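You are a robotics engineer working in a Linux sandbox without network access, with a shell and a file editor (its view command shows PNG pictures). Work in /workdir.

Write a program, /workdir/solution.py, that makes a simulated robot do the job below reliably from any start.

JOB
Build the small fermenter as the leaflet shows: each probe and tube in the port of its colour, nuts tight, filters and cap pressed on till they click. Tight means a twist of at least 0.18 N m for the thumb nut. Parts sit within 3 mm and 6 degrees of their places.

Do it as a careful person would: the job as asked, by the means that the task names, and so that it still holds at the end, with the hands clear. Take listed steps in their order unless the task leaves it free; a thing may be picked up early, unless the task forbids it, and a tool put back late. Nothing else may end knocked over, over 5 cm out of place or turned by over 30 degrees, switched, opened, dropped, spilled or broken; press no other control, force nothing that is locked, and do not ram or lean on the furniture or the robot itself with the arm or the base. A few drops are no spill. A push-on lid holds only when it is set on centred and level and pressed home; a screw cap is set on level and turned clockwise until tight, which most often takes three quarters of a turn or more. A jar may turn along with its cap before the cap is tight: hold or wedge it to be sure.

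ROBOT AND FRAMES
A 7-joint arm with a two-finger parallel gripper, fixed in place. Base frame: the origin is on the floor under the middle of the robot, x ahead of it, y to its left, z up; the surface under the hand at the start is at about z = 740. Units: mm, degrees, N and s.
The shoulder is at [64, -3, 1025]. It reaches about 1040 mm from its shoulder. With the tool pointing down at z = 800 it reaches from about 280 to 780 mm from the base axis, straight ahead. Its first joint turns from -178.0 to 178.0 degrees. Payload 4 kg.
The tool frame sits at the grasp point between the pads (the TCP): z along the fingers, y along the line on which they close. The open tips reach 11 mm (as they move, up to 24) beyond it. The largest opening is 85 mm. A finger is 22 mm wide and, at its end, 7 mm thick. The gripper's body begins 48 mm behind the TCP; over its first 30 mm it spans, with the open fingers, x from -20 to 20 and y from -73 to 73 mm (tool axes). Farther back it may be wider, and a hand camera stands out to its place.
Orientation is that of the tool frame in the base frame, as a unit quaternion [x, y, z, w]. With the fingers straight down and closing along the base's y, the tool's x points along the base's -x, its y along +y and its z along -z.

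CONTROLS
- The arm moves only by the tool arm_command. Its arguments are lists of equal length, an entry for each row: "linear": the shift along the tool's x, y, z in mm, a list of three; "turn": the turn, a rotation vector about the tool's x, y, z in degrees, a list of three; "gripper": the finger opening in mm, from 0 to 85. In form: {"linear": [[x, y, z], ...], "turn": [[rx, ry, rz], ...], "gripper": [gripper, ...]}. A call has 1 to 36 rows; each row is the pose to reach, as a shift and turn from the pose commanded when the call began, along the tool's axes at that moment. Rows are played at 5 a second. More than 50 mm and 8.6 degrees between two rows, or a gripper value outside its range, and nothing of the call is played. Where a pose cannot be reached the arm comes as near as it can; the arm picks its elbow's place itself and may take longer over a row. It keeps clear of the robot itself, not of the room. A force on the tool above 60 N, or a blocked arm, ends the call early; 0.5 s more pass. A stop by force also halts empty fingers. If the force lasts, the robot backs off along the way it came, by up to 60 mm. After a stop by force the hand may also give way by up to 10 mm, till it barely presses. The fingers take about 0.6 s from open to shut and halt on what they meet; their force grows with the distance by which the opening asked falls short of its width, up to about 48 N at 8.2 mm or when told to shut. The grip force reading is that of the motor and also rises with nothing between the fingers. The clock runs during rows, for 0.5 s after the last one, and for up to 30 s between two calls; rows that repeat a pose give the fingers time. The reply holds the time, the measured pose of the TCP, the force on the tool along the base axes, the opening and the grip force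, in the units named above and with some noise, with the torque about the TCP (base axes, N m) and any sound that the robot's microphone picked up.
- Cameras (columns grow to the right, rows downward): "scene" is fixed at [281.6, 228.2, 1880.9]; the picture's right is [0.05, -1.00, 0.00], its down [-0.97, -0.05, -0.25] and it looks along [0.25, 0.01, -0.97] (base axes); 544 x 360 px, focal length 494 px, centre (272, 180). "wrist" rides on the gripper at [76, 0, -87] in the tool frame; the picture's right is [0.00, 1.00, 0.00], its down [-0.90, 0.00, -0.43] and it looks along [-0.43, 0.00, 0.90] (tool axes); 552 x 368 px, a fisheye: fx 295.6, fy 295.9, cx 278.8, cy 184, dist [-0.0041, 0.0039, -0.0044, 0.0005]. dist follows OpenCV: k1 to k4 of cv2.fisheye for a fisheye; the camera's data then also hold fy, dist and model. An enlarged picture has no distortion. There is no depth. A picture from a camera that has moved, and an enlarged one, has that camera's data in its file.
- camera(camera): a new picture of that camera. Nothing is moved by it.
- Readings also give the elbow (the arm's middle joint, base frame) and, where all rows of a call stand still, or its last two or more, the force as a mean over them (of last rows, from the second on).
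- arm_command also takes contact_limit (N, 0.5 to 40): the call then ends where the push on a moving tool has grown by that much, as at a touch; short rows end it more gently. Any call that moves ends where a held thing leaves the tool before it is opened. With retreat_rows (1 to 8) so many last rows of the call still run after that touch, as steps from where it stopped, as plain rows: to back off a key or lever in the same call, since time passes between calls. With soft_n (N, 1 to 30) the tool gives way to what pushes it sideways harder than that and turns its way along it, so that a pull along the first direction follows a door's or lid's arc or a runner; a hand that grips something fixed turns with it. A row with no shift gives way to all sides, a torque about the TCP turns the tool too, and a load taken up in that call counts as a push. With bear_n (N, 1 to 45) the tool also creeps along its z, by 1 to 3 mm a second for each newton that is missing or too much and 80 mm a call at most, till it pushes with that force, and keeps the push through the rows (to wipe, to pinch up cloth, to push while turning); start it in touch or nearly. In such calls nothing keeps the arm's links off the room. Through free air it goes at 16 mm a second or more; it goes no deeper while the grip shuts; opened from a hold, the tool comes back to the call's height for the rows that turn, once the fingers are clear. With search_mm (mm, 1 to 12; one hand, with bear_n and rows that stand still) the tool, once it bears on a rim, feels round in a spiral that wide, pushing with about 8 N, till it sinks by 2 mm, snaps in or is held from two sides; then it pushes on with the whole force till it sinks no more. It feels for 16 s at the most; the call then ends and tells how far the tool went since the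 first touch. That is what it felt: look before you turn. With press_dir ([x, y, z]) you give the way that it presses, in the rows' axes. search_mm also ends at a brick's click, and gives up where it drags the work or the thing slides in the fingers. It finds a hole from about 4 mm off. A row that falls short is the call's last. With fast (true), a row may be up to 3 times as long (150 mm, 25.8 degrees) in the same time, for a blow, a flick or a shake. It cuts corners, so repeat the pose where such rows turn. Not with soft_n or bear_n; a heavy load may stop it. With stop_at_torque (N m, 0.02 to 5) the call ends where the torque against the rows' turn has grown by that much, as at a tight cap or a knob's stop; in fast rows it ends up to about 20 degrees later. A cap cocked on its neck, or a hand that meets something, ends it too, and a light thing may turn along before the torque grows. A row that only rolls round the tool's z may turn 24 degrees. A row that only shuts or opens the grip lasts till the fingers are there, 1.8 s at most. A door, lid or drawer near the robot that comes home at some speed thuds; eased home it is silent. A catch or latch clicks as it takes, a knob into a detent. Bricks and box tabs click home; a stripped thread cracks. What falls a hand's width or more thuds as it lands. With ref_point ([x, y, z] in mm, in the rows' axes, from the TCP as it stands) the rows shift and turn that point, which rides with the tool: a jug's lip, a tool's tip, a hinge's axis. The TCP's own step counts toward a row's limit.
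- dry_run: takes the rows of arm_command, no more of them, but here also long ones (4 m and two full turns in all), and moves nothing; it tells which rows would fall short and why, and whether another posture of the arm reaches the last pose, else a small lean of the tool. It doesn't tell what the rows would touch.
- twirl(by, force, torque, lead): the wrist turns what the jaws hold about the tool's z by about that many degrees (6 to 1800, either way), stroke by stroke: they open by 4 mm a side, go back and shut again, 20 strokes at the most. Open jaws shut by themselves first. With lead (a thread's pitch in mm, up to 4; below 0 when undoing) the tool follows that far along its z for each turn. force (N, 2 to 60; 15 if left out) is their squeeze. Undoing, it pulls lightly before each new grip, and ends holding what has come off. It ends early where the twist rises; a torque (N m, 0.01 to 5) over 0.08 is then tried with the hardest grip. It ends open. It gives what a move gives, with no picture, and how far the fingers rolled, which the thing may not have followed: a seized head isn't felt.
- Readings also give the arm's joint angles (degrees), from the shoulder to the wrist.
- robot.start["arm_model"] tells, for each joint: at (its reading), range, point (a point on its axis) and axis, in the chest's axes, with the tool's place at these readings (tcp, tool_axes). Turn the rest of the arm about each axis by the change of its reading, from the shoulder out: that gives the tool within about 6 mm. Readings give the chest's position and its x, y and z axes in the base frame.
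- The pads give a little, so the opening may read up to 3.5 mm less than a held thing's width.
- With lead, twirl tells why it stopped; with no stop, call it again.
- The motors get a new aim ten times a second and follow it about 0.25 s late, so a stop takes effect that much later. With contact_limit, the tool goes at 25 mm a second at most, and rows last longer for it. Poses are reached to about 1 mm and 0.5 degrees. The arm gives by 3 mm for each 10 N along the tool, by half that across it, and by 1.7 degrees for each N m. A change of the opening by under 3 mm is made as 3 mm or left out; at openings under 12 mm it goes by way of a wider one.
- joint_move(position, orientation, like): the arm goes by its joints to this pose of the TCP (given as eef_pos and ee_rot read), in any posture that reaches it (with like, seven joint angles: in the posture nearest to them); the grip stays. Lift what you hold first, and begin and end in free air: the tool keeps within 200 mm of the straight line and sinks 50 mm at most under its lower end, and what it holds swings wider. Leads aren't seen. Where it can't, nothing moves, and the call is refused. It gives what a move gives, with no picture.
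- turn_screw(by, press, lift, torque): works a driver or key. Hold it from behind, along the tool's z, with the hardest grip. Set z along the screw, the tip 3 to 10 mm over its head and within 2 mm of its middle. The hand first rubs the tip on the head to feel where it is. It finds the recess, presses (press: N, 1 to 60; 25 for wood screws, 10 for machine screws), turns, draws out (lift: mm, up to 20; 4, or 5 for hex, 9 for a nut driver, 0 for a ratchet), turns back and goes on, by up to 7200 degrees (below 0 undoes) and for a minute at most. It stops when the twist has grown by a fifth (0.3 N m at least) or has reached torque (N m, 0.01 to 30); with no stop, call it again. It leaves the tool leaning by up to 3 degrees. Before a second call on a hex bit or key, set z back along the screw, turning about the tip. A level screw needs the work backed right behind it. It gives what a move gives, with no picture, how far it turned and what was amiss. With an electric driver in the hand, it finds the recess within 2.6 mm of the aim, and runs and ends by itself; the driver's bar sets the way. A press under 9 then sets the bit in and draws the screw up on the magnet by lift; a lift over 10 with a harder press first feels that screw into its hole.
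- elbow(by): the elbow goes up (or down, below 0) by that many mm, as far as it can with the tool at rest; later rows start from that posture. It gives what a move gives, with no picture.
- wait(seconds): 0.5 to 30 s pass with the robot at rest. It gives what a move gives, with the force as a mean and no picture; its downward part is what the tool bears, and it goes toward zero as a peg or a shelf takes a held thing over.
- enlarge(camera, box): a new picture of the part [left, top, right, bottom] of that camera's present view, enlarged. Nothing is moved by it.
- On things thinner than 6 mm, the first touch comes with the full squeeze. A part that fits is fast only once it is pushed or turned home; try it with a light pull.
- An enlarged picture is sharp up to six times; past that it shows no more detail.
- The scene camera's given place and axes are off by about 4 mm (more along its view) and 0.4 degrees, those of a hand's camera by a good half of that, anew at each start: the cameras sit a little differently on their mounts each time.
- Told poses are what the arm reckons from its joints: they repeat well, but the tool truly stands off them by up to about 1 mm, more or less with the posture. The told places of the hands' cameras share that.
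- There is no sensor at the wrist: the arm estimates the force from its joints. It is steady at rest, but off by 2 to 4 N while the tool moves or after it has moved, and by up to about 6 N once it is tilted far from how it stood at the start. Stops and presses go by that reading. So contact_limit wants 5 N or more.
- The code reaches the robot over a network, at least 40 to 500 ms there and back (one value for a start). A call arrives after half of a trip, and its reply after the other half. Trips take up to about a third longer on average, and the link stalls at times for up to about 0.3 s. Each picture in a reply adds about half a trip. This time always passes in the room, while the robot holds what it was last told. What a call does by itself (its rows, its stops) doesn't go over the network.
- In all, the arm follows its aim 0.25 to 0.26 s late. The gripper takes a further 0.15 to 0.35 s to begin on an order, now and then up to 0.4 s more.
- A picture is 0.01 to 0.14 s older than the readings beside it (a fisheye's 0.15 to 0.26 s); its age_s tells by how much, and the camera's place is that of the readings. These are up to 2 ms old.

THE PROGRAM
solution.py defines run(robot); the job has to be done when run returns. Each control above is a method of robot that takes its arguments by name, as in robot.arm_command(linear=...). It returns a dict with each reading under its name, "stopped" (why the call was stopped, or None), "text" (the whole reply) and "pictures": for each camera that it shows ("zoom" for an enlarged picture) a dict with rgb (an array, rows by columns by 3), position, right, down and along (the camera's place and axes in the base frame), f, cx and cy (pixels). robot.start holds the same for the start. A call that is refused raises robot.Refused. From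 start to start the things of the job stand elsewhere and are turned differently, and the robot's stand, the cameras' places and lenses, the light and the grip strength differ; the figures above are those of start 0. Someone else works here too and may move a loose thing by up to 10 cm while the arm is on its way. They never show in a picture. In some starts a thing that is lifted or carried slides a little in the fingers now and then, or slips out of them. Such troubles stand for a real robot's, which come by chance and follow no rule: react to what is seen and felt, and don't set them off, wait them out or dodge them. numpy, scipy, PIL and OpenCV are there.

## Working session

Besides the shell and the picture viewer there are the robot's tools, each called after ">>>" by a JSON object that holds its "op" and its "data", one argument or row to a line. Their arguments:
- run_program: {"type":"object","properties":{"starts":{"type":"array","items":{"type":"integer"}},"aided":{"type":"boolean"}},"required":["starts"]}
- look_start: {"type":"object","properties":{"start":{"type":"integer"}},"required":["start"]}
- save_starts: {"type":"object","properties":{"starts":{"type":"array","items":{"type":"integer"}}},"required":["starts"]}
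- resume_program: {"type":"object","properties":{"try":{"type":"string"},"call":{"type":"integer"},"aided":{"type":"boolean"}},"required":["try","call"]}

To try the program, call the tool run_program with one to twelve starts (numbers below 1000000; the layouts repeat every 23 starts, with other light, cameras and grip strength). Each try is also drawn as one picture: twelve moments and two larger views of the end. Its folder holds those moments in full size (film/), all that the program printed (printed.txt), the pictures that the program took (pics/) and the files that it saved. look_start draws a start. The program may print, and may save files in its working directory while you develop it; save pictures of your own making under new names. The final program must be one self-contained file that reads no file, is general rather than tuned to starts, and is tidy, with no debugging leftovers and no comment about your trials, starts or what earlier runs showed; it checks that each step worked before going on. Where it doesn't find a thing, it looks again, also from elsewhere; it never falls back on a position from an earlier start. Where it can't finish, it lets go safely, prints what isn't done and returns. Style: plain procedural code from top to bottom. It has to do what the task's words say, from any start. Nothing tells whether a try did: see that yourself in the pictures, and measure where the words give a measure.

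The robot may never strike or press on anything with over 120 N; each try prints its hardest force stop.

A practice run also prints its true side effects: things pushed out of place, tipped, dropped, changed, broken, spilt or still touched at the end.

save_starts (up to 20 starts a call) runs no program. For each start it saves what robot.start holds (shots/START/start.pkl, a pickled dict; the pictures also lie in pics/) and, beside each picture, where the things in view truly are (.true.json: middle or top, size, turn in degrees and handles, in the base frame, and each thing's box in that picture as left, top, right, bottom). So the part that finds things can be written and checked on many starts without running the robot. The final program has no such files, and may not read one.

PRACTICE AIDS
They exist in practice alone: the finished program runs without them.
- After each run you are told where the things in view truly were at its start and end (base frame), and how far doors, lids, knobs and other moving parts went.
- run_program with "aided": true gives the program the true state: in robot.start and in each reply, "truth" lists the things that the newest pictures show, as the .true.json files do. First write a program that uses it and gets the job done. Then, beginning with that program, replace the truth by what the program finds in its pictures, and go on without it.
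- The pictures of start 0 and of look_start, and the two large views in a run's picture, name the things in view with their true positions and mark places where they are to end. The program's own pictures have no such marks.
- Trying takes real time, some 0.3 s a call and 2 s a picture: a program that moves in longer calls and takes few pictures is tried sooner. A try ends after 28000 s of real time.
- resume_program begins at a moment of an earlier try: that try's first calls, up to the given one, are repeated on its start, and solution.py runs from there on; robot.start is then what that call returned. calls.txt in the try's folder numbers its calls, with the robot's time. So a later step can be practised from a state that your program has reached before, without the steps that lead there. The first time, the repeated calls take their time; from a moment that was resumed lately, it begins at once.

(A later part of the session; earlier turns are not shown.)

```bash
cd /workdir; cat dev/p0_head.py dev/p1_motion.py
```

```text
"""Builds the small fermenter in the order of its leaflet. Units: mm, degrees, N."""
import functools
import itertools

import cv2
import numpy as np
from scipy.optimize import least_squares
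from scipy.spatial.transform import Rotation

EAST, NORTH, UP = np.eye(3)
LEVEL = np.eye(3)
TABLE = 740.0

SHOULDER = np.array([60.0, 0.0, 1025.0])
UPPER_ARM, FOREARM, HAND_LENGTH = 420.8, 314.4, 309.5
LONGEST_STRETCH = 722.0
STAND_HEIGHT, SIDE_ROOM = 310.0, 100.0

# Ranges of log lightness, log red/green and log blue/green, once the mat has set the white balance.
MAT_TINT = np.array([-0.19, 0.0, -0.17])
COLOURS = {
    "mat": [(-1.0, 0.3), (-0.26, -0.12), (-0.23, -0.11)],
    "metal": [(-1.3, 0.8), (-0.07, 0.05), (-0.08, 0.10)],
    "white": [(-0.2, 0.8), (-0.06, 0.05), (-0.08, 0.10)],
    "black": [(-2.0, -0.3), (-0.07, 0.07), (-0.10, 0.08)],
    "tan": [(-0.6, 0.5), (0.06, 0.18), (-0.25, -0.10)],
    "red": [(-1.5, 0.2), (0.35, 1.5), (-0.3, 0.1)],
    "green": [(-1.5, -0.2), (-1.0, -0.26), (-0.7, -0.22)],
    "yellow": [(-1.2, 0.3), (0.0, 0.3), (-1.4, -0.35)],
    "purple": [(-1.5, 0.1), (0.08, 0.6), (0.2, 0.9)],
    "blue": [(-1.5, 0.3), (-0.7, -0.05), (0.15, 0.9)],
}

# Parts are turned shapes, given as (radius, height over the foot): the outer profile, the bore and the rims that
# show as edges. A patch is (inner radius, outer radius, height, colour) of a face seen from above.
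PROBE = dict(outer=[(4.5, 0), (6, 2), (6, 75), (8.8, 75), (8.8, 103.3), (8, 105), (5, 105), (5, 112)],
             rims=[(6, 2.3), (8.8, 75), (8.8, 103.3), (8, 105), (5, 105), (4.6, 112.3)])
SHAPES = {
    "vessel": dict(outer=[(85, 0), (85, 12), (11, 12), (11, 39.3)],
                   rims=[(84.25, 12), (11, 39.3), (7.1, 40), (4.1, 37)], patch=(70, 82, 12, "metal")),
    "plate": dict(outer=[(82.5, 0), (82.5, 10), (15, 10), (15, 32)],
                  rims=[(82.5, 10), (14.5, 32), (5, 32)], patch=(52, 62, 10, "tan")),
    "gasket": dict(outer=[(67, 0), (67, 5)], bore=[(52, 0), (52, 5)],
                   rims=[(67, 5), (52, 5)], patch=(54, 65, 5, "red")),
    "motor": dict(outer=[(19, 0), (19, 72)],
                  rims=[(16.5, 72), (19, 66), (19, 24), (19, 0)], patch=(0, 14, 72, "metal")),
    "impeller": dict(outer=[(9, 0), (9, 7), (17, 7), (17, 9), (9, 9), (9, 18)], bore=[(4.5, 0), (4.5, 16), (6.5, 18)],
                     rims=[(17, 9), (9, 18), (6.5, 18), (4.5, 16)], patch=(7, 16, 11, "metal")),
    "nut": dict(outer=[(13, 0), (13, 14.5)], bore=[(4.2, 0), (4.2, 14), (4.8, 14.5)],
                rims=[(12.7, 14.5), (4.8, 14.5), (13, 0)], patch=(6, 11.5, 14.5, "black")),
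    "white filter": dict(outer=[(8.5, 0), (8.5, 10.5), (16, 10.5), (16, 18), (15, 19), (3, 19), (3, 26)],
                         rims=[(16, 18.2), (15, 19.2), (16, 10.5), (3, 26)], patch=(4, 14, 19, "white")),
    "blue filter": dict(outer=[(8.5, 0), (8.5, 10.5), (13, 10.5), (13, 18), (12, 19), (3, 19), (3, 26)],
                        rims=[(13, 18), (12, 19), (13, 10.5), (3, 26)], patch=(6, 11.5, 19, "blue")),
    "sleeve": dict(outer=[(8.7, 0), (8.7, 20)], bore=[(4.5, 0), (4.5, 18), (6.5, 20)],
                   rims=[(8.7, 20), (6.5, 20), (4.5, 18), (8.7, 0)], patch=(6.5, 8.2, 20, "white")),
    "cap": dict(outer=[(8.5, 0), (8.5, 16), (6.5, 18)],
                rims=[(8.5, 16), (6.5, 18), (8.5, 0.5)], patch=(0, 8, 14, "green")),
    "shaft": dict(outer=[(2.5, 0), (4, 1.5), (4, 132.5), (2.5, 134)], rims=[(4, 1.5), (4, 132.5), (2.5, 134)]),
    "purple probe": dict(PROBE, patch=(0, 8, 92, "purple")),
    "yellow probe": dict(PROBE, patch=(0, 8, 92, "yellow")),
    "red probe": dict(PROBE, patch=(0, 8, 92, "red")),
    "condenser": dict(outer=[(4.5, 0), (6, 2), (6, 30), (11.2, 30), (11.2, 84.5), (10.6, 86), (3, 86), (3, 95)],
                      rims=[(6, 2), (11.3, 29.5), (11.2, 39.2), (11.3, 77.5), (10.6, 86), (3, 94), (1.8, 95)],
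                      patch=(0, 10, 84, "black")),
    "harvest tube": dict(outer=[(3, 0), (3, 67), (6, 67), (6, 85), (8.9, 85), (8.9, 106), (8, 107), (3, 107), (3, 116)],
                         rims=[(3, 1), (6, 67), (8.9, 85), (8.9, 106), (8, 107), (3, 114.7), (1.8, 116)],
                         patch=(0, 8, 97, "green")),
    "sparger": dict(outer=[(3, 0), (3, 82), (6, 82), (6, 100), (8.9, 100), (8.9, 121), (8, 122), (3, 122), (3, 131)],
                    rims=[(3, 1), (6, 82), (8.9, 100), (8.9, 121), (8, 122), (3, 129.7), (1.8, 131)],
                    patch=(0, 8, 112, "blue")),
}
LOOSE = {"plate": 1, "vessel": 1, "gasket": 1, "blue filter": 1, "cap": 1, "white filter": 1, "nut": 3, "motor": 1,
         "impeller": 2, "sleeve": 1}
# Holes of the rack, as (away from the front row, along the rows) from the shaft's hole.
RACK = {"shaft": (0, 0), "harvest tube": (0, 48), "condenser": (0, -48), "sparger": (48, 72), "red probe": (48, 24),
        "yellow probe": (48, -24), "purple probe": (48, -72)}
RACK_FLOOR, RACK_TOP, GASKET_STAND = 5.0, 35.0, 12.0
# Angles round the plate, from its triangle.
PORTS = {"red probe": 0, "harvest tube": 60, "yellow probe": 120, "condenser": 180, "purple probe": 240, "sparger": 300}
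STUDS = (50, 180, 310)
PORT_CIRCLE, STUD_CIRCLE = 37.0, 72.0
# Where the fingers take a part: its width there, and the height of their tips over its foot.
GRIPS = {"shaft": (8, 104), "impeller": (44, 2.5), "sleeve": (18, 3), "gasket": (15, -1), "plate": (30, 17),
         "nut": (26, 3), "purple probe": (18, 82), "yellow probe": (18, 82), "red probe": (18, 82),
         "condenser": (22.5, 62), "harvest tube": (18, 88), "sparger": (18, 103), "motor": (38, 46),
         "cap": (17, 4), "white filter": (32, 9), "blue filter": (26, 9)}
# The steps of the leaflet: the part, the angle and radius of its seat round the vessel's axis, the seat's height over
# the table, the way from first touch down to the seat, and how far the part may slide down there by itself.
STEPS = [("shaft", 0, 0, 16, 24, 0), ("impeller", 0, 0, 40, 110, 66), ("sleeve", 0, 0, 58, 92, 48),
         ("impeller", 0, 0, 78, 72, 30), ("gasket", 0, 0, 105, 31, 9), ("plate", 0, 0, 110, 40, 0)]
STEPS += [("nut", angle, STUD_CIRCLE, 127, 9, 0) for angle in STUDS]
STEPS += [(kind, PORTS[kind], PORT_CIRCLE, 126 - stem, stem, 0) for kind, stem in (
    ("purple probe", 75), ("yellow probe", 75), ("red probe", 75), ("condenser", 30), ("harvest tube", 85), ("sparger", 100))]
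STEPS += [("motor", 0, 0, 121, 29, 0), ("cap", PORTS["harvest tube"], PORT_CIRCLE, 149, 8, 0),
          ("white filter", PORTS["condenser"], PORT_CIRCLE, 183, 8, 0),
          ("blue filter", PORTS["sparger"], PORT_CIRCLE, 149, 8, 0)]
# Push-on parts, with the height of the face that the finger tips press on and the opening for it.
PUSH_ON = {"cap": (18, 0), "white filter": (19, 12), "blue filter": (19, 12)}
PITCH, THREAD_RUN, TIGHT = 1.25, 7.0, 0.22
HOVER = 22.0
LEANS = (0, 3, 6, 10, -8, 15, 20, -16, 25, 30, 35, 40, 50)

STATE = {}


# ---------------------------------------------------------------- geometry of the arm and the hand

def unit(vectors):
    vectors = np.asarray(vectors, float)
    return vectors / np.maximum(np.linalg.norm(vectors, axis=-1, keepdims=True), 1e-9)


def spin(degrees):
    return Rotation.from_euler("z", degrees, degrees=True).as_matrix()


def polar(radius, degrees, z=0.0):
    return np.array([radius * np.cos(np.radians(degrees)), radius * np.sin(np.radians(degrees)), z])


def bearing(vector):
    return float(np.degrees(np.arctan2(vector[1], vector[0])))


def wrap(degrees):
    return (degrees + 180.0) % 360.0 - 180.0


def span(a, b):
    """Distance between two places as seen from above."""
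    return float(np.hypot(a[0] - b[0], a[1] - b[1]))


def hand_frame(heading, lean):
    """Fingers down, leaning toward the heading; the camera is on that side too."""
    return spin(heading) @ Rotation.from_euler("y", -lean, degrees=True).as_matrix() @ np.diag([1.0, -1.0, -1.0])


def stretch(position, frame):
    return float(np.linalg.norm(position - HAND_LENGTH * frame[:, 2] - SHOULDER))


def posture(position, frame):
    """Joint angles for a pose, with the elbow straight up."""
    wrist = position - HAND_LENGTH * frame[:, 2] - SHOULDER
    reach = np.linalg.norm(wrist)
    elbow = np.arccos(np.clip((reach ** 2 - UPPER_ARM ** 2 - FOREARM ** 2) / (2 * UPPER_ARM * FOREARM), -1, 1))
    shoulder = np.arccos(wrist[2] / reach) - np.arctan2(FOREARM * np.sin(elbow), UPPER_ARM + FOREARM * np.cos(elbow))
    forearm = spin(bearing(wrist)) @ Rotation.from_euler("y", shoulder + elbow).as_matrix()
    m = forearm.T @ frame @ spin(180)
    return np.degrees([np.radians(bearing(wrist)), shoulder, 0.0, elbow, -np.arctan2(m[1, 2], m[0, 2]),
                       np.arccos(np.clip(m[2, 2], -1, 1)), -np.arctan2(m[2, 1], -m[2, 0])])


def pose_of(joints):
    """The pose for joint angles, with the elbow straight up."""
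    upper = Rotation.from_euler("ZY", joints[:2], degrees=True).as_matrix()
    forearm = upper @ Rotation.from_euler("y", joints[3], degrees=True).as_matrix()
    frame = forearm @ Rotation.from_euler("ZYZ", joints[4:] * [-1, 1, -1], degrees=True).as_matrix() @ spin(180)
    return SHOULDER + UPPER_ARM * upper[:, 2] + FOREARM * forearm[:, 2] + HAND_LENGTH * frame[:, 2], frame


def awkwardness(position, frame):
    """Zero for an easy pose, growing toward the limits of the arm and infinite beyond them."""
    reach, joints = stretch(position, frame), posture(position, frame)
    if not 260 < reach < LONGEST_STRETCH or abs(joints[4]) > 100 or joints[5] > 112 or abs(joints[6]) > 165:
        return np.inf
    return (max(0.0, reach - 680) / 15) ** 2 + (max(0.0, 30 - joints[5]) / 8) ** 2 \
        + (joints[4] / 50) ** 2 + (joints[6] / 130) ** 2


def tip_depth(opening):
    """How far the finger tips stand beyond the TCP."""
    return float(np.sqrt(57.5 ** 2 - (opening / 2 - 5.7) ** 2) - 33.0)


def block(x, y, z, step):
    """Points on the faces of a box."""
    axes = [np.linspace(a, b, int(abs(b - a) / step) + 2) for a, b in (x, y, z)]
    points = np.stack(np.meshgrid(*axes), -1).reshape(-1, 3)
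    return points[sum((points[:, i] == axes[i][0]) | (points[:, i] == axes[i][-1]) for i in range(3)) > 0]


@functools.lru_cache(maxsize=None)
def hand_points(opening):
    """Points on the skin of the hand, in the tool frame."""
    tip, half = tip_depth(opening), opening / 2
    side = [block((-11, 11), (half, half + 7), (tip - 7, tip), 3.5),
            block((-11, 11), (half, half + 13.5), (tip - 38, tip - 7), 4.5),
            block((-14, 14), (half, half + 31), (tip - 56, tip - 43), 6),
            block((-14, 14), (half, half + 15), (tip - 43, tip - 38), 6)]
    for share in np.linspace(0.2, 1, 5):
        y, z = (half + 7) * (1 - share) + 13 * share, (tip - 44) * (1 - share) - 77 * share
        side.append(block((-19.5, 19.5), (y - 6.5, y + 6.5), (z - 3, z + 3), 6.5))
        y, z = (half + 25) * (1 - share) + 61 * share, (tip - 50) * (1 - share) - 68 * share
        side.append(block((-14, 14), (y - 7, y + 7), (z - 4, z + 4), 7))
    side = np.vstack(side)
    return np.vstack([side, side * [1, -1, 1], block((-20, 20), (-20, 20), (-60, -48), 5),
                      block((-20, 20), (-43, 43), (-95, -60), 10), block((-56, 38), (-38, 38), (-135, -80), 14),
                      block((62, 99), (-15, 15), (-118, -77), 10), block((-48, 76), (-50, 50), (-350, -135), 30)])


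def clearance(points, columns):
    """Least distance from points to upright tubes (x, y, inner radius, outer radius, top) and the room."""
    near, far, right, left = STATE["mat"]
    x, y, height = (points - TABLE * UP).T
    leaflet = far + 5 + 0.5 * height - x
    behind_rack = np.maximum(far + 40 - x, y - (left - 690))
    corner = np.maximum(far - 38 - x, left - 215 - y)
    stands = np.maximum(np.minimum(leaflet, np.minimum(behind_rack, corner)), height - STAND_HEIGHT)
    least = min(stands.min(), np.min(y - right + SIDE_ROOM), np.min(np.maximum(left + 20 - y, height - 150)))
    middle = points.mean(0)
    size = np.max(np.hypot(*(points - middle)[:, :2].T))
    for x, y, inner, outer, top in columns:
        low = points[points[:, 2] < top + 25]
        if len(low) and span(middle, (x, y)) < size + outer + 25:
            r = np.hypot(low[:, 0] - x, low[:, 1] - y)
            aside, above = np.maximum(r - outer, inner - r if inner else -np.inf), low[:, 2] - top
            gaps = np.where((aside > 0) & (above > 0), np.hypot(aside, above), np.maximum(aside, above))
            least = min(least, gaps.min())
    return float(least)


def hand_clearance(position, frame, opening, columns):
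    """The room round the hand at a pose, and round what it holds."""
    points = hand_points(round(opening))
    if STATE["held"]:
        foot, axes = STATE["held"]["grip"]
        skin = [polar(r, a, z) for r, z in SHAPES[STATE["held"]["kind"]]["outer"] for a in range(0, 360, 30)]
        points = np.vstack([points, foot + skin @ axes.T])
    return clearance(position + points @ frame.T, columns)


# ---------------------------------------------------------------- moving

def note(reply):
    """Keep the readings of a reply. Where a call chose its own end, the pose read stands in for the commanded one."""
    STATE["reading"] = reply
    STATE["position"] = np.array(reply["eef_pos"], float)
    STATE["frame"] = Rotation.from_quat(reply["ee_rot"]).as_matrix()
    STATE["heard"] += " " + str(reply.get("heard") or "")
    if reply["stopped"] or np.linalg.norm(STATE["position"] - STATE["aim"]) > 20:
        STATE["aim"], STATE["aim_frame"] = STATE["position"].copy(), STATE["frame"].copy()
    if STATE["held"] and reply["opening"] < STATE["opening"] + 2.5:
        raise LookupError("the %s slipped out of the fingers" % STATE["held"]["kind"])
    return reply


def play(shifts, turns, **options):
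    """Play rows that are given as shifts and rotation vectors along the base axes."""
    axes = STATE["aim_frame"]
    reply = STATE["robot"].arm_command(linear=(shifts @ axes).tolist(), turn=(turns @ axes).tolist(),
                                       gripper=[STATE["opening"]] * len(shifts), **options)
    STATE["aim"] = STATE["aim"] + shifts[-1]
    STATE["aim_frame"] = Rotation.from_rotvec(turns[-1], degrees=True).as_matrix() @ axes
    return note(reply)


def move(position=None, frame=None, opening=None, step=30.0, rest=0, **options):
    """Go straight to a pose, in rows of at most step mm, and stay for some rows more."""
    shift = np.zeros(3) if position is None else position - STATE["aim"]
    turn = np.zeros(3) if frame is None else Rotation.from_matrix(frame @ STATE["aim_frame"].T).as_rotvec(degrees=True)
    STATE["opening"] = STATE["opening"] if opening is None else float(np.clip(opening, 0, 85))
    count = int(np.clip(np.ceil(max(np.linalg.norm(shift) / step, np.linalg.norm(turn) / 6.0)), 1, 36 - rest))
    shares = np.concatenate([np.arange(1, count + 1) / count, np.ones(rest)])[:, None]
    return play(shares * shift, shares * turn, **options)


def turn_about(point, degrees, sink=0.0, **options):
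    """Turn the hand about the upright line through a point, and let it sink meanwhile."""
    count = max(1, int(np.ceil(abs(degrees) / 8.4)))
    shares, arm = np.arange(1, count + 1) / count, STATE["aim"] - point
    shifts = np.array([spin(share * degrees) @ arm - arm - share * sink * UP for share in shares])
    return play(shifts, shares[:, None] * degrees * UP, **options)


def swing(position, frame):
    """Go to a pose in free air by the joints, with the elbow up; by a straight move if that is refused."""
    try:
        reply = STATE["robot"].joint_move(position=position.tolist(), like=posture(position, frame).tolist(),
                                          orientation=Rotation.from_matrix(frame).as_quat().tolist())
    except STATE["robot"].Refused:
        return move(position, frame, step=40.0)
    STATE["aim"], STATE["aim_frame"] = position, frame
    return note(reply)


def gate(position, frame, height):
    """The place at travelling height over a position, drawn toward the robot as far as reach demands."""
    place = np.array([position[0], position[1], max(height, position[2])])
    wrist, limit = place - HAND_LENGTH * frame[:, 2] - SHOULDER, np.clip(stretch(position, frame), 705, LONGEST_STRETCH)
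    excess = np.hypot(wrist[0], wrist[1]) - np.sqrt(max(limit ** 2 - wrist[2] ** 2, 300.0 ** 2))
    return place - max(excess, 0.0) * unit(wrist * [1, 1, 0])


def gates(position, frame):
    """The two ends of a swing from here to a pose, as low as is safe."""
    columns = obstacles()
    lowest = max([TABLE + 140] + [column[4] for column in columns]) + 70
    for height in np.arange(lowest, TABLE + 520, 25.0):
        start, end = gate(STATE["aim"], STATE["aim_frame"], height), gate(position, frame, height)
        way = [pose_of(q) for q in np.linspace(posture(start, STATE["aim_frame"]), posture(end, frame), 14)]
        rooms = [hand_clearance(*pose, STATE["opening"], columns) for pose in way]
        floor = min(hand_clearance(*pose, STATE["opening"], [(0, 0, 0, 2000, lowest - 70)]) for pose in way[::13])
        if min(rooms) > 22 and floor > 22:
            break
    return start, end


def travel(position, frame, opening=None):
    """Rise over everything on the mat, swing across and come down to a pose."""
    position = np.array(position, float)
    for _ in range(3):
        start, end = gates(position, frame)
        if np.linalg.norm(start - STATE["aim"]) > 3:
            move(start, step=40.0)
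        swing(end, frame)
        if np.linalg.norm(STATE["position"] - end) < 10:
            if opening is not None and abs(opening - STATE["opening"]) > 0.5:
                move(opening=opening, rest=2)
            move(position, frame, step=35.0, rest=2)
            if np.linalg.norm(STATE["position"] - position) < 6:
                return
        move(gates(*STATE["park"])[0], step=30.0)
        swing(*STATE["park"])
    raise RuntimeError("the arm did not get where it was sent")


# ---------------------------------------------------------------- taking pictures

def corrected(pic, correction):
    """A wrist picture with its camera moved by a shift and a turn, given along the camera's own axes."""
    axes = np.array(pic["told"][1:]).T
    turned = axes @ Rotation.from_rotvec(correction[3:6], degrees=True).as_matrix()
    return dict(pic, position=pic["told"][0] + axes @ correction[:3],
                right=turned[:, 0], down=turned[:, 1], along=turned[:, 2])


def enlarged(box):
    """An enlarged wrist picture; the camera's place in it also gives the newest pose of the hand."""
    pic = dict(STATE["robot"].enlarge(camera="wrist", box=[int(round(v)) for v in box])["pictures"]["zoom"])
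    pic["told"] = [np.array(pic[key], float) for key in ("position", "right", "down", "along")]
    pic["opening"], pic["held"] = round(STATE["reading"]["opening"]), STATE["held"] and STATE["held"]["kind"]
    STATE["frame"] = Rotation.from_matrix(np.array(pic["told"][1:]).T @ STATE["camera_axes"].T).as_matrix()
    STATE["position"] = pic["told"][0] - STATE["frame"] @ STATE["camera_place"]
    follow_hand()
    return corrected(pic, STATE["correction"])


def snap(point, radius):
    """An enlarged wrist picture of the ball of that radius round a point."""
    lens = STATE["robot"].start["pictures"]["wrist"]
    height, width = lens["rgb"].shape[:2]
    ray = STATE["camera_axes"].T @ (STATE["frame"].T @ (point - STATE["position"]) - STATE["camera_place"])
    angle = np.arctan2(np.hypot(ray[0], ray[1]), ray[2])
    middle = np.array([lens["cx"], lens["cy"]]) + lens["f"] * angle * unit(ray[:2])
    half = np.clip(lens["f"] * np.arcsin(min(0.9, radius / np.linalg.norm(ray))), width / 12, height / 2)
    middle = np.clip(middle, half, [width - half, height - half])
    return enlarged([*(middle - half), *(middle + half)])


def view_pose(point, distance, swivel=0.0):
    """A pose from which the wrist camera sees a point as nearly from above as the arm allows."""
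    best = (np.inf, None, None)
    outward = bearing(point - SHOULDER)
    for slant, ahead in itertools.product(range(-15, 50, 5), (8, 16, 0)):
        eye = point + distance * (UP * np.cos(np.radians(slant)) - polar(np.sin(np.radians(slant)), outward))
        for lean in range(0, 50, 4):
            frame = hand_frame(outward + swivel, lean)
            ray = STATE["camera_axes"].T @ frame.T @ unit(point - eye)
            above = np.degrees(np.arctan2(-ray[1], ray[2]))
            position = eye - frame @ STATE["camera_place"]
            if abs(above - ahead) <= 2 and abs(ray[0]) < 0.55:
                cost = awkwardness(position, frame) + (slant / 12) ** 2 + ((above - 10) / 12) ** 2
                if cost < best[0] and hand_clearance(position, frame, 85, obstacles()) > 20:
                    best = (cost, position, frame)
    return best[1:]


def look_from_above(point, distance, radius, swivel=0.0):
    """Bring the hand over a point and take a picture; None if there is no such view."""
    point = np.array(point, float)
    for farther in (1.0, 1.2, 1.5):
        position, frame = view_pose(point, distance * farther, swivel)
        if position is not None:
            travel(position, frame, opening=None if STATE["held"] else 85.0)
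            return snap(point, radius)
    return None
```

```bash
cd /workdir; cat dev/p2_edges.py dev/p3_find.py
```

```text
# ---------------------------------------------------------------- edges in pictures

def project(pic, points):
    """Pixel places of base-frame points in an undistorted picture."""
    q = (np.asarray(points, float) - pic["position"]) @ np.array([pic["right"], pic["down"], pic["along"]]).T
    return q[..., :2] / np.maximum(q[..., 2:], 1.0) * pic["f"] + [pic["cx"], pic["cy"]]


def sample(image, uv):
    """Values of an image at pixel places; zero outside it."""
    flat = (np.asarray(uv).reshape(-1, 2) - 0.5).astype(np.float32)
    count = len(flat)
    flat = np.concatenate([flat, np.zeros((-count % 1024, 2), np.float32)]).reshape(-1, 1024, 2)
    values = cv2.remap(image, flat, None, cv2.INTER_LINEAR)
    return values.reshape((-1,) + image.shape[2:])[:count].reshape(np.shape(uv)[:-1] + image.shape[2:])


def pixels_per_mm(pic, point):
    return pic["f"] / ((np.asarray(point) - pic["position"]) @ pic["along"])


def edge_field(pic, blur):
    """Edge direction (as a doubled angle) at each pixel, near 1 in length on a clear edge."""
    key = ("edges", round(blur, 1))
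    if key not in pic:
        light = np.log(pic["rgb"].astype(np.float32) + 25.0)
        grey = light.mean(2, keepdims=True)
        smooth = cv2.GaussianBlur(grey + 1.5 * (light - grey), (0, 0), key[1])
        gx = cv2.Scharr(smooth, cv2.CV_32F, 1, 0) / 32
        gy = cv2.Scharr(smooth, cv2.CV_32F, 0, 1) / 32
        field = np.dstack([(gx * gx - gy * gy).sum(2), 2 * (gx * gy).sum(2)])
        size = np.sqrt(np.hypot(field[..., 0], field[..., 1])) + 1e-9
        reach = 2 * int(1.5 * blur + 0.5) + 1
        peak = cv2.dilate(size, cv2.getStructuringElement(cv2.MORPH_ELLIPSE, (reach, reach)))
        floor = max(3.0 * np.percentile(size, 30), 0.015 / blur)
        pic[key] = (field / (size * (peak + floor))[..., None]).astype(np.float32)
    return pic[key]


def inside(shape, foot, axis, points):
    """Which points lie in the material of a turned shape."""
    rel = points - foot
    z = rel @ axis
    r = np.sqrt(np.maximum((rel * rel).sum(-1) - z * z, 0.0))
    outer = np.array(shape["outer"], float)
    solid = (z > outer[0, 1] + 0.1) & (z < outer[-1, 1] - 0.1) & (r < np.interp(z, outer[:, 1], outer[:, 0]) - 0.1)
    if "bore" in shape:
        bore = np.array(shape["bore"], float)
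        solid &= r > np.interp(z, bore[:, 1], bore[:, 0]) + 0.1
    return solid


def unhidden(edges, eye, solids):
    """The edge points that none of the solids, each (shape, foot, axis), hides from the eye."""
    rays = unit(eye - edges[:, :3])
    steps = np.concatenate([np.arange(0.5, 6, 0.5), np.arange(6, 40, 1.5), np.arange(40, 130, 4.0)])
    points = edges[:, None, :3] + rays[:, None] * steps[:, None]
    seen = np.ones(len(edges), bool)
    for shape, foot, axis in solids:
        seen &= ~inside(shape, foot, axis, points).any(1)
    return edges[seen]


def circle(centre, radius, axis=UP, spacing=1.2):
    """Edge points of a circle: rows of place and direction."""
    a = unit(np.cross(axis, [1.0, 0.0, 0.0] if abs(axis[0]) < 0.9 else UP))
    b = np.cross(axis, a)
    turn = np.linspace(0, 2 * np.pi, int(np.clip(2 * np.pi * radius / spacing, 20, 120)), endpoint=False)[:, None]
    return np.hstack([centre + radius * (a * np.cos(turn) + b * np.sin(turn)), b * np.cos(turn) - a * np.sin(turn)])


def segment(start, end, spacing=1.2):
    """Edge points of a straight line."""
    length = np.linalg.norm(end - start)
    count = max(2, int(length / spacing))
    share = (np.arange(count)[:, None] + 0.5) / count
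    return np.hstack([start + share * (end - start), np.tile((end - start) / length, (count, 1))])


def outline(shape, foot, axis, eye):
    """The edges of a turned shape that show from the eye: its rims and the flanks of its cylinders."""
    foot = np.asarray(foot, float)
    edges = [circle(foot + z * axis, r, axis) for r, z in shape["rims"]]
    toward = eye - foot - ((eye - foot) @ axis) * axis
    distance = np.linalg.norm(toward)
    for (r0, z0), (r1, z1) in zip(shape["outer"], shape["outer"][1:]):
        if r0 == r1 and z1 - z0 > 3 and distance > 1.2 * r0:
            steep = np.clip(abs((eye - foot) @ axis - z1) / distance, 1.0, 6.0)
            ahead = toward / distance
            for sign in (-1, 1):
                flank = r0 * (ahead * r0 / distance + sign * np.cross(axis, ahead) * np.sqrt(1 - (r0 / distance) ** 2))
                edges.append(segment(foot + z0 * axis + flank, foot + z1 * axis + flank, 1.2 * steep))
    return unhidden(np.vstack(edges), eye, [(shape, foot, axis)])


def edge_directions(pic, edges):
    """Pixel places of edge points and their normals, plain and as doubled angles."""
    uv = project(pic, edges[:, :3])
    along = unit(project(pic, edges[:, :3] + 0.05 * edges[:, 3:]) - uv)
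    normal = np.stack([along[:, 1], -along[:, 0]], 1)
    return uv, normal, np.stack([normal[:, 0] ** 2 - normal[:, 1] ** 2, 2 * normal[:, 0] * normal[:, 1]], 1)


def in_view(pic, edges, border=3):
    uv = project(pic, edges[:, :3])
    height, width = pic["rgb"].shape[:2]
    return edges[(uv > border).all(1) & (uv < [width - border, height - border]).all(1)]


def agreement(pic, edges, blur=1.0):
    """How well the picture shows these edges, from about 0 to 1."""
    edges = in_view(pic, edges)
    if len(edges) < 10:
        return 0.0
    uv, _, doubled = edge_directions(pic, edges)
    return float((sample(edge_field(pic, blur), uv) * doubled).sum(1).mean())


def best_shift(pic, edges, first, second, reach):
    """The shift within reach along two directions that lays the edges best on the picture."""
    if len(edges) < 10:
        return np.zeros(3)
    edges = edges[np.linspace(0, len(edges) - 1, min(len(edges), 260)).astype(int)]
    scale = pixels_per_mm(pic, edges[:, :3].mean(0))
    step = max(1.3 / scale, reach / 40, 0.25)
    grid = np.arange(-int(reach / step), int(reach / step) + 1) * step
    shifts = (grid[:, None, None] * first + grid[None, :, None] * second).reshape(-1, 3)
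    shifts = shifts[np.linalg.norm(shifts, axis=1) <= reach]
    doubled = edge_directions(pic, edges)[2]
    field = edge_field(pic, max(1.0, 0.8 * step * scale))
    scores = (sample(field, project(pic, edges[None, :, :3] + shifts[:, None])) * doubled).sum(2).mean(1)
    return shifts[np.argmax(scores)]


def best_twist(pic, edges, centre, freedoms, spreads, blur):
    """The small motion (shift, rotation vector in degrees about centre) that lays the edges best on the picture.

    Each freedom is a row of six numbers, and its spread says how far the thing may well be off that way."""
    edges = in_view(pic, edges)
    freedoms = np.array(freedoms, float)
    if len(edges) < 10:
        return np.zeros(6)
    uv, normal, doubled = edge_directions(pic, edges)
    moved = [edges[:, :3] + 0.01 * (f[:3] + np.cross(np.radians(f[3:]), edges[:, :3] - centre)) for f in freedoms]
    slopes = np.stack([(project(pic, p) - uv) / 0.01 for p in moved], 2)
    across = np.einsum("nik,ni->nk", slopes, normal)
    stiffness = 0.002 / np.array(spreads, float) ** 2
    values, vectors = np.linalg.eigh(across.T @ across / len(edges) + np.diag(stiffness) * 10)
    count = len(freedoms)
    pattern = np.array([p for p in itertools.product((0, -1, 1), repeat=count) if np.count_nonzero(p) <= 2])
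    pattern = pattern @ (vectors / np.sqrt(values)).T
    field, best, step = edge_field(pic, blur), np.zeros(count), 0.8 * blur
    for _ in range(80):
        tries = best + step * pattern
        scores = (sample(field, uv + np.einsum("nik,tk->tni", slopes, tries)) * doubled).sum(2).mean(1)
        pick = int(np.argmax(scores - tries ** 2 @ stiffness))
        best = tries[pick]
        step *= 0.5 if pick == 0 else 1.0
        if step < 0.03:
            break
    return best @ freedoms


def fit(pic, model, foot, frame, freedoms, spreads, reach, plane=(EAST, NORTH)):
    """Fit a model, a function of foot and frame that gives edges. Returns foot, frame and agreement."""
    foot = np.array(foot, float)
    for width in (reach, 3.0) if reach > 8 else (reach,) if reach > 0 else ():
        foot = foot + best_shift(pic, model(foot, frame), plane[0], plane[1], width)
    for blur in (1.8, 1.0):
        twist = best_twist(pic, model(foot, frame), foot, freedoms, spreads, blur)
        foot, frame = foot + twist[:3], Rotation.from_rotvec(twist[3:], degrees=True).as_matrix() @ frame
    return foot, frame, agreement(pic, model(foot, frame))


# ---------------------------------------------------------------- finding things from afar

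def height_of(kind):
    return SHAPES[kind]["outer"][-1][1]


def radius_of(kind):
    return 22.0 if kind == "impeller" else max(r for r, _ in SHAPES[kind]["outer"])


def floor_of(kind):
    """The height at which a part's foot stands before it is fitted."""
    return TABLE + (RACK_FLOOR if kind in RACK else GASKET_STAND if kind == "gasket" else 0.0)


def colour_match(rgb, colour):
    """From 0 to 1: how well pixel values fit a named colour."""
    light = np.log(np.asarray(rgb, np.float32) + 10.0) - STATE["white"]
    tint = np.stack([light.mean(-1), light[..., 0] - light[..., 1], light[..., 2] - light[..., 1]], -1)
    low, high = np.array(COLOURS[colour], np.float32).T
    excess = (tint - np.clip(tint, low, high)) / np.float32([0.2, 0.04, 0.04])
    return np.exp(-(excess ** 2).sum(-1))


def grid_pixels(pic, xs, ys, z):
    return project(pic, np.stack(np.meshgrid(xs, ys, [z], indexing="ij"), -1)[:, :, 0])


def find_mat(pic):
    """Take the white balance and the edges of the mat from a wide picture."""
    xs, ys = np.arange(100, 1000, 4.0), np.arange(-700, 1100, 4.0)
    plan = sample(pic["rgb"], grid_pixels(pic, xs, ys, TABLE))
    middle = plan[(xs > 350) & (xs < 650)][:, (ys > 0) & (ys < 500)].reshape(-1, 3)
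    STATE["white"] = (np.median(np.log(middle + 10.0), axis=0) - MAT_TINT).astype(np.float32)
    green = cv2.morphologyEx((colour_match(plan, "mat") > 0.4).astype(np.uint8), cv2.MORPH_OPEN, np.ones((5, 5)))
    _, labels, stats, _ = cv2.connectedComponentsWithStats(green)
    i, j = np.nonzero(labels == 1 + np.argmax(stats[1:, cv2.CC_STAT_AREA]))
    STATE["mat"] = (*np.percentile(xs[i], [0.2, 99.8]), *np.percentile(ys[j], [0.2, 99.8]))


def fingers_mask(pic):
    """1 where a wrist picture shows the room, and 0 where it shows the hand."""
    if "room" not in pic:
        pic["room"] = np.ones(pic["rgb"].shape[:2], np.float32)
        axes = np.array(pic["told"][1:]).T @ STATE["camera_axes"].T
        points = hand_points(pic["opening"])
        points = points[(points[:, 2] > -62) & (points[:, 0] < 30)] - STATE["camera_place"]
        for uv in project(pic, pic["told"][0] + points @ axes.T):
            if np.abs(uv).max() < 1e4:
                cv2.circle(pic["room"], (int(uv[0]), int(uv[1])), int(pic["f"] / 28), 0.0, -1)
    return pic["room"]


def ring_kernels(inner, outer, step):
    """A ring of unit weight, plain and times the doubled angle of its normal."""
    reach = int(outer / step) + 2
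    x, y = np.meshgrid(*[np.arange(-reach, reach + 1) * step] * 2)
    r = np.hypot(x, y) + 1e-6
    ring = np.clip(1 - np.abs(r - np.clip(r, inner, outer)) / step, 0, 1)
    ring /= ring.sum()
    return [k.astype(np.float32) for k in (ring, ring * (x * x - y * y) / r ** 2, ring * 2 * x * y / r ** 2)]


def likeness_map(pic, kind, xs, ys):
    """For each place of a grid: how much a picture looks like that part standing there; NaN where it can't tell."""
    step, shape = xs[1] - xs[0], SHAPES[kind]
    inner, outer, z, colour = shape["patch"]
    uv = grid_pixels(pic, xs, ys, floor_of(kind) + z)
    room, patch = sample(fingers_mask(pic), uv), ring_kernels(inner, outer, step)[0]
    seen = cv2.filter2D(room, -1, patch, borderType=cv2.BORDER_CONSTANT)
    score = cv2.filter2D(room * colour_match(sample(pic["rgb"], uv), colour), -1, patch,
                         borderType=cv2.BORDER_CONSTANT) / np.maximum(seen, 0.1)
    if kind not in RACK:
        rims, edges = [(r, h) for r, h in shape["rims"] if h >= z - 6], 0.0
        for r, h in rims:
            field = edge_field(dict(rgb=sample(pic["rgb"], grid_pixels(pic, xs, ys, floor_of(kind) + h))), 1.0)
            kernels = ring_kernels(r, r, step)
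            edges += r ** 0.5 * sum(cv2.filter2D(field[..., i], -1, kernels[i + 1]) for i in range(2))
        score = np.sqrt(np.maximum(score, 0)) * edges / sum(r ** 0.5 for r, _ in rims)
    return np.where(seen > (0.6 if outer > 30 else 0.95), score, np.nan)


def pooled_map(pics, kind, xs, ys):
    """The likeness of a part at each place, from the two pictures that show it best."""
    maps = np.full((len(pics) + 1, len(xs), len(ys)), -1.0, np.float32)
    for index, pic in enumerate(pics):
        coarse = sample(fingers_mask(pic), grid_pixels(pic, xs[::10], ys[::10], floor_of(kind) + height_of(kind))) > 0
        if coarse.any():
            i, j = (slice(max(0, 10 * k.min() - 10), 10 * k.max() + 10) for k in np.nonzero(coarse))
            likeness = np.nan_to_num(likeness_map(pic, kind, xs[i], ys[j]), nan=-1.0)
            maps[index, i, j] = cv2.dilate(likeness.astype(np.float32), np.ones((3, 3))) if len(pics) > 1 else likeness
    second, best = np.sort(maps, axis=0)[-2:]
    return np.where(second > -1, 0.65 * best + 0.35 * second, 0.9 * best)


def find_rack(pics, kinds):
    """Place and bearing of the rack, from the colours of the heads that stand in it."""
    near, far, right, left = STATE["mat"]
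    xs, ys = np.arange(near, far + 120, 2.0), np.arange(right - 80, left + 80, 2.0)
    maps = {kind: pooled_map(pics, kind, xs, ys).clip(0, 1) for kind in kinds}
    best = (-1.0, None, None)
    for yaw in range(-180, 180, 2):
        total = 0.0
        for kind, likeness in maps.items():
            offset = spin(yaw)[:2, :2] @ RACK[kind] / 2.0
            total = total + np.roll(likeness, -np.round(offset).astype(int), axis=(0, 1)) / len(maps)
        i, j = np.unravel_index(np.argmax(total), total.shape)
        if total[i, j] > best[0]:
            best = (float(total[i, j]), np.array([xs[i], ys[j], TABLE + RACK_FLOOR]), yaw)
    return best[1:]


def candidates(pics, kind, box, count, but=None):
    """The likeliest places of a part within a box (near, far, right, left), away from the things already known."""
    xs, ys = np.arange(box[0] - 70, box[1] + 70, 1.0), np.arange(box[2] - 70, box[3] + 70, 1.0)
    likeness = pooled_map(pics, kind, xs, ys)
    likeness[(xs < box[0]) | (xs > box[1])] = likeness[:, (ys < box[2]) | (ys > box[3])] = -1.0
    found, taken = [], [(x, y, outer) for x, y, _, outer, _ in obstacles(but) if outer > 8]
    for _ in range(count):
        for x, y, radius in taken:
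            cv2.circle(likeness, (int(y - ys[0]), int(x - xs[0])), int(radius + 0.4 * radius_of(kind)), -1.0, -1)
        i, j = np.unravel_index(np.argmax(likeness), likeness.shape)
        found.append((float(likeness[i, j]), np.array([xs[i], ys[j], floor_of(kind)])))
        taken = [(xs[i], ys[j], radius_of(kind))]
    return found
```

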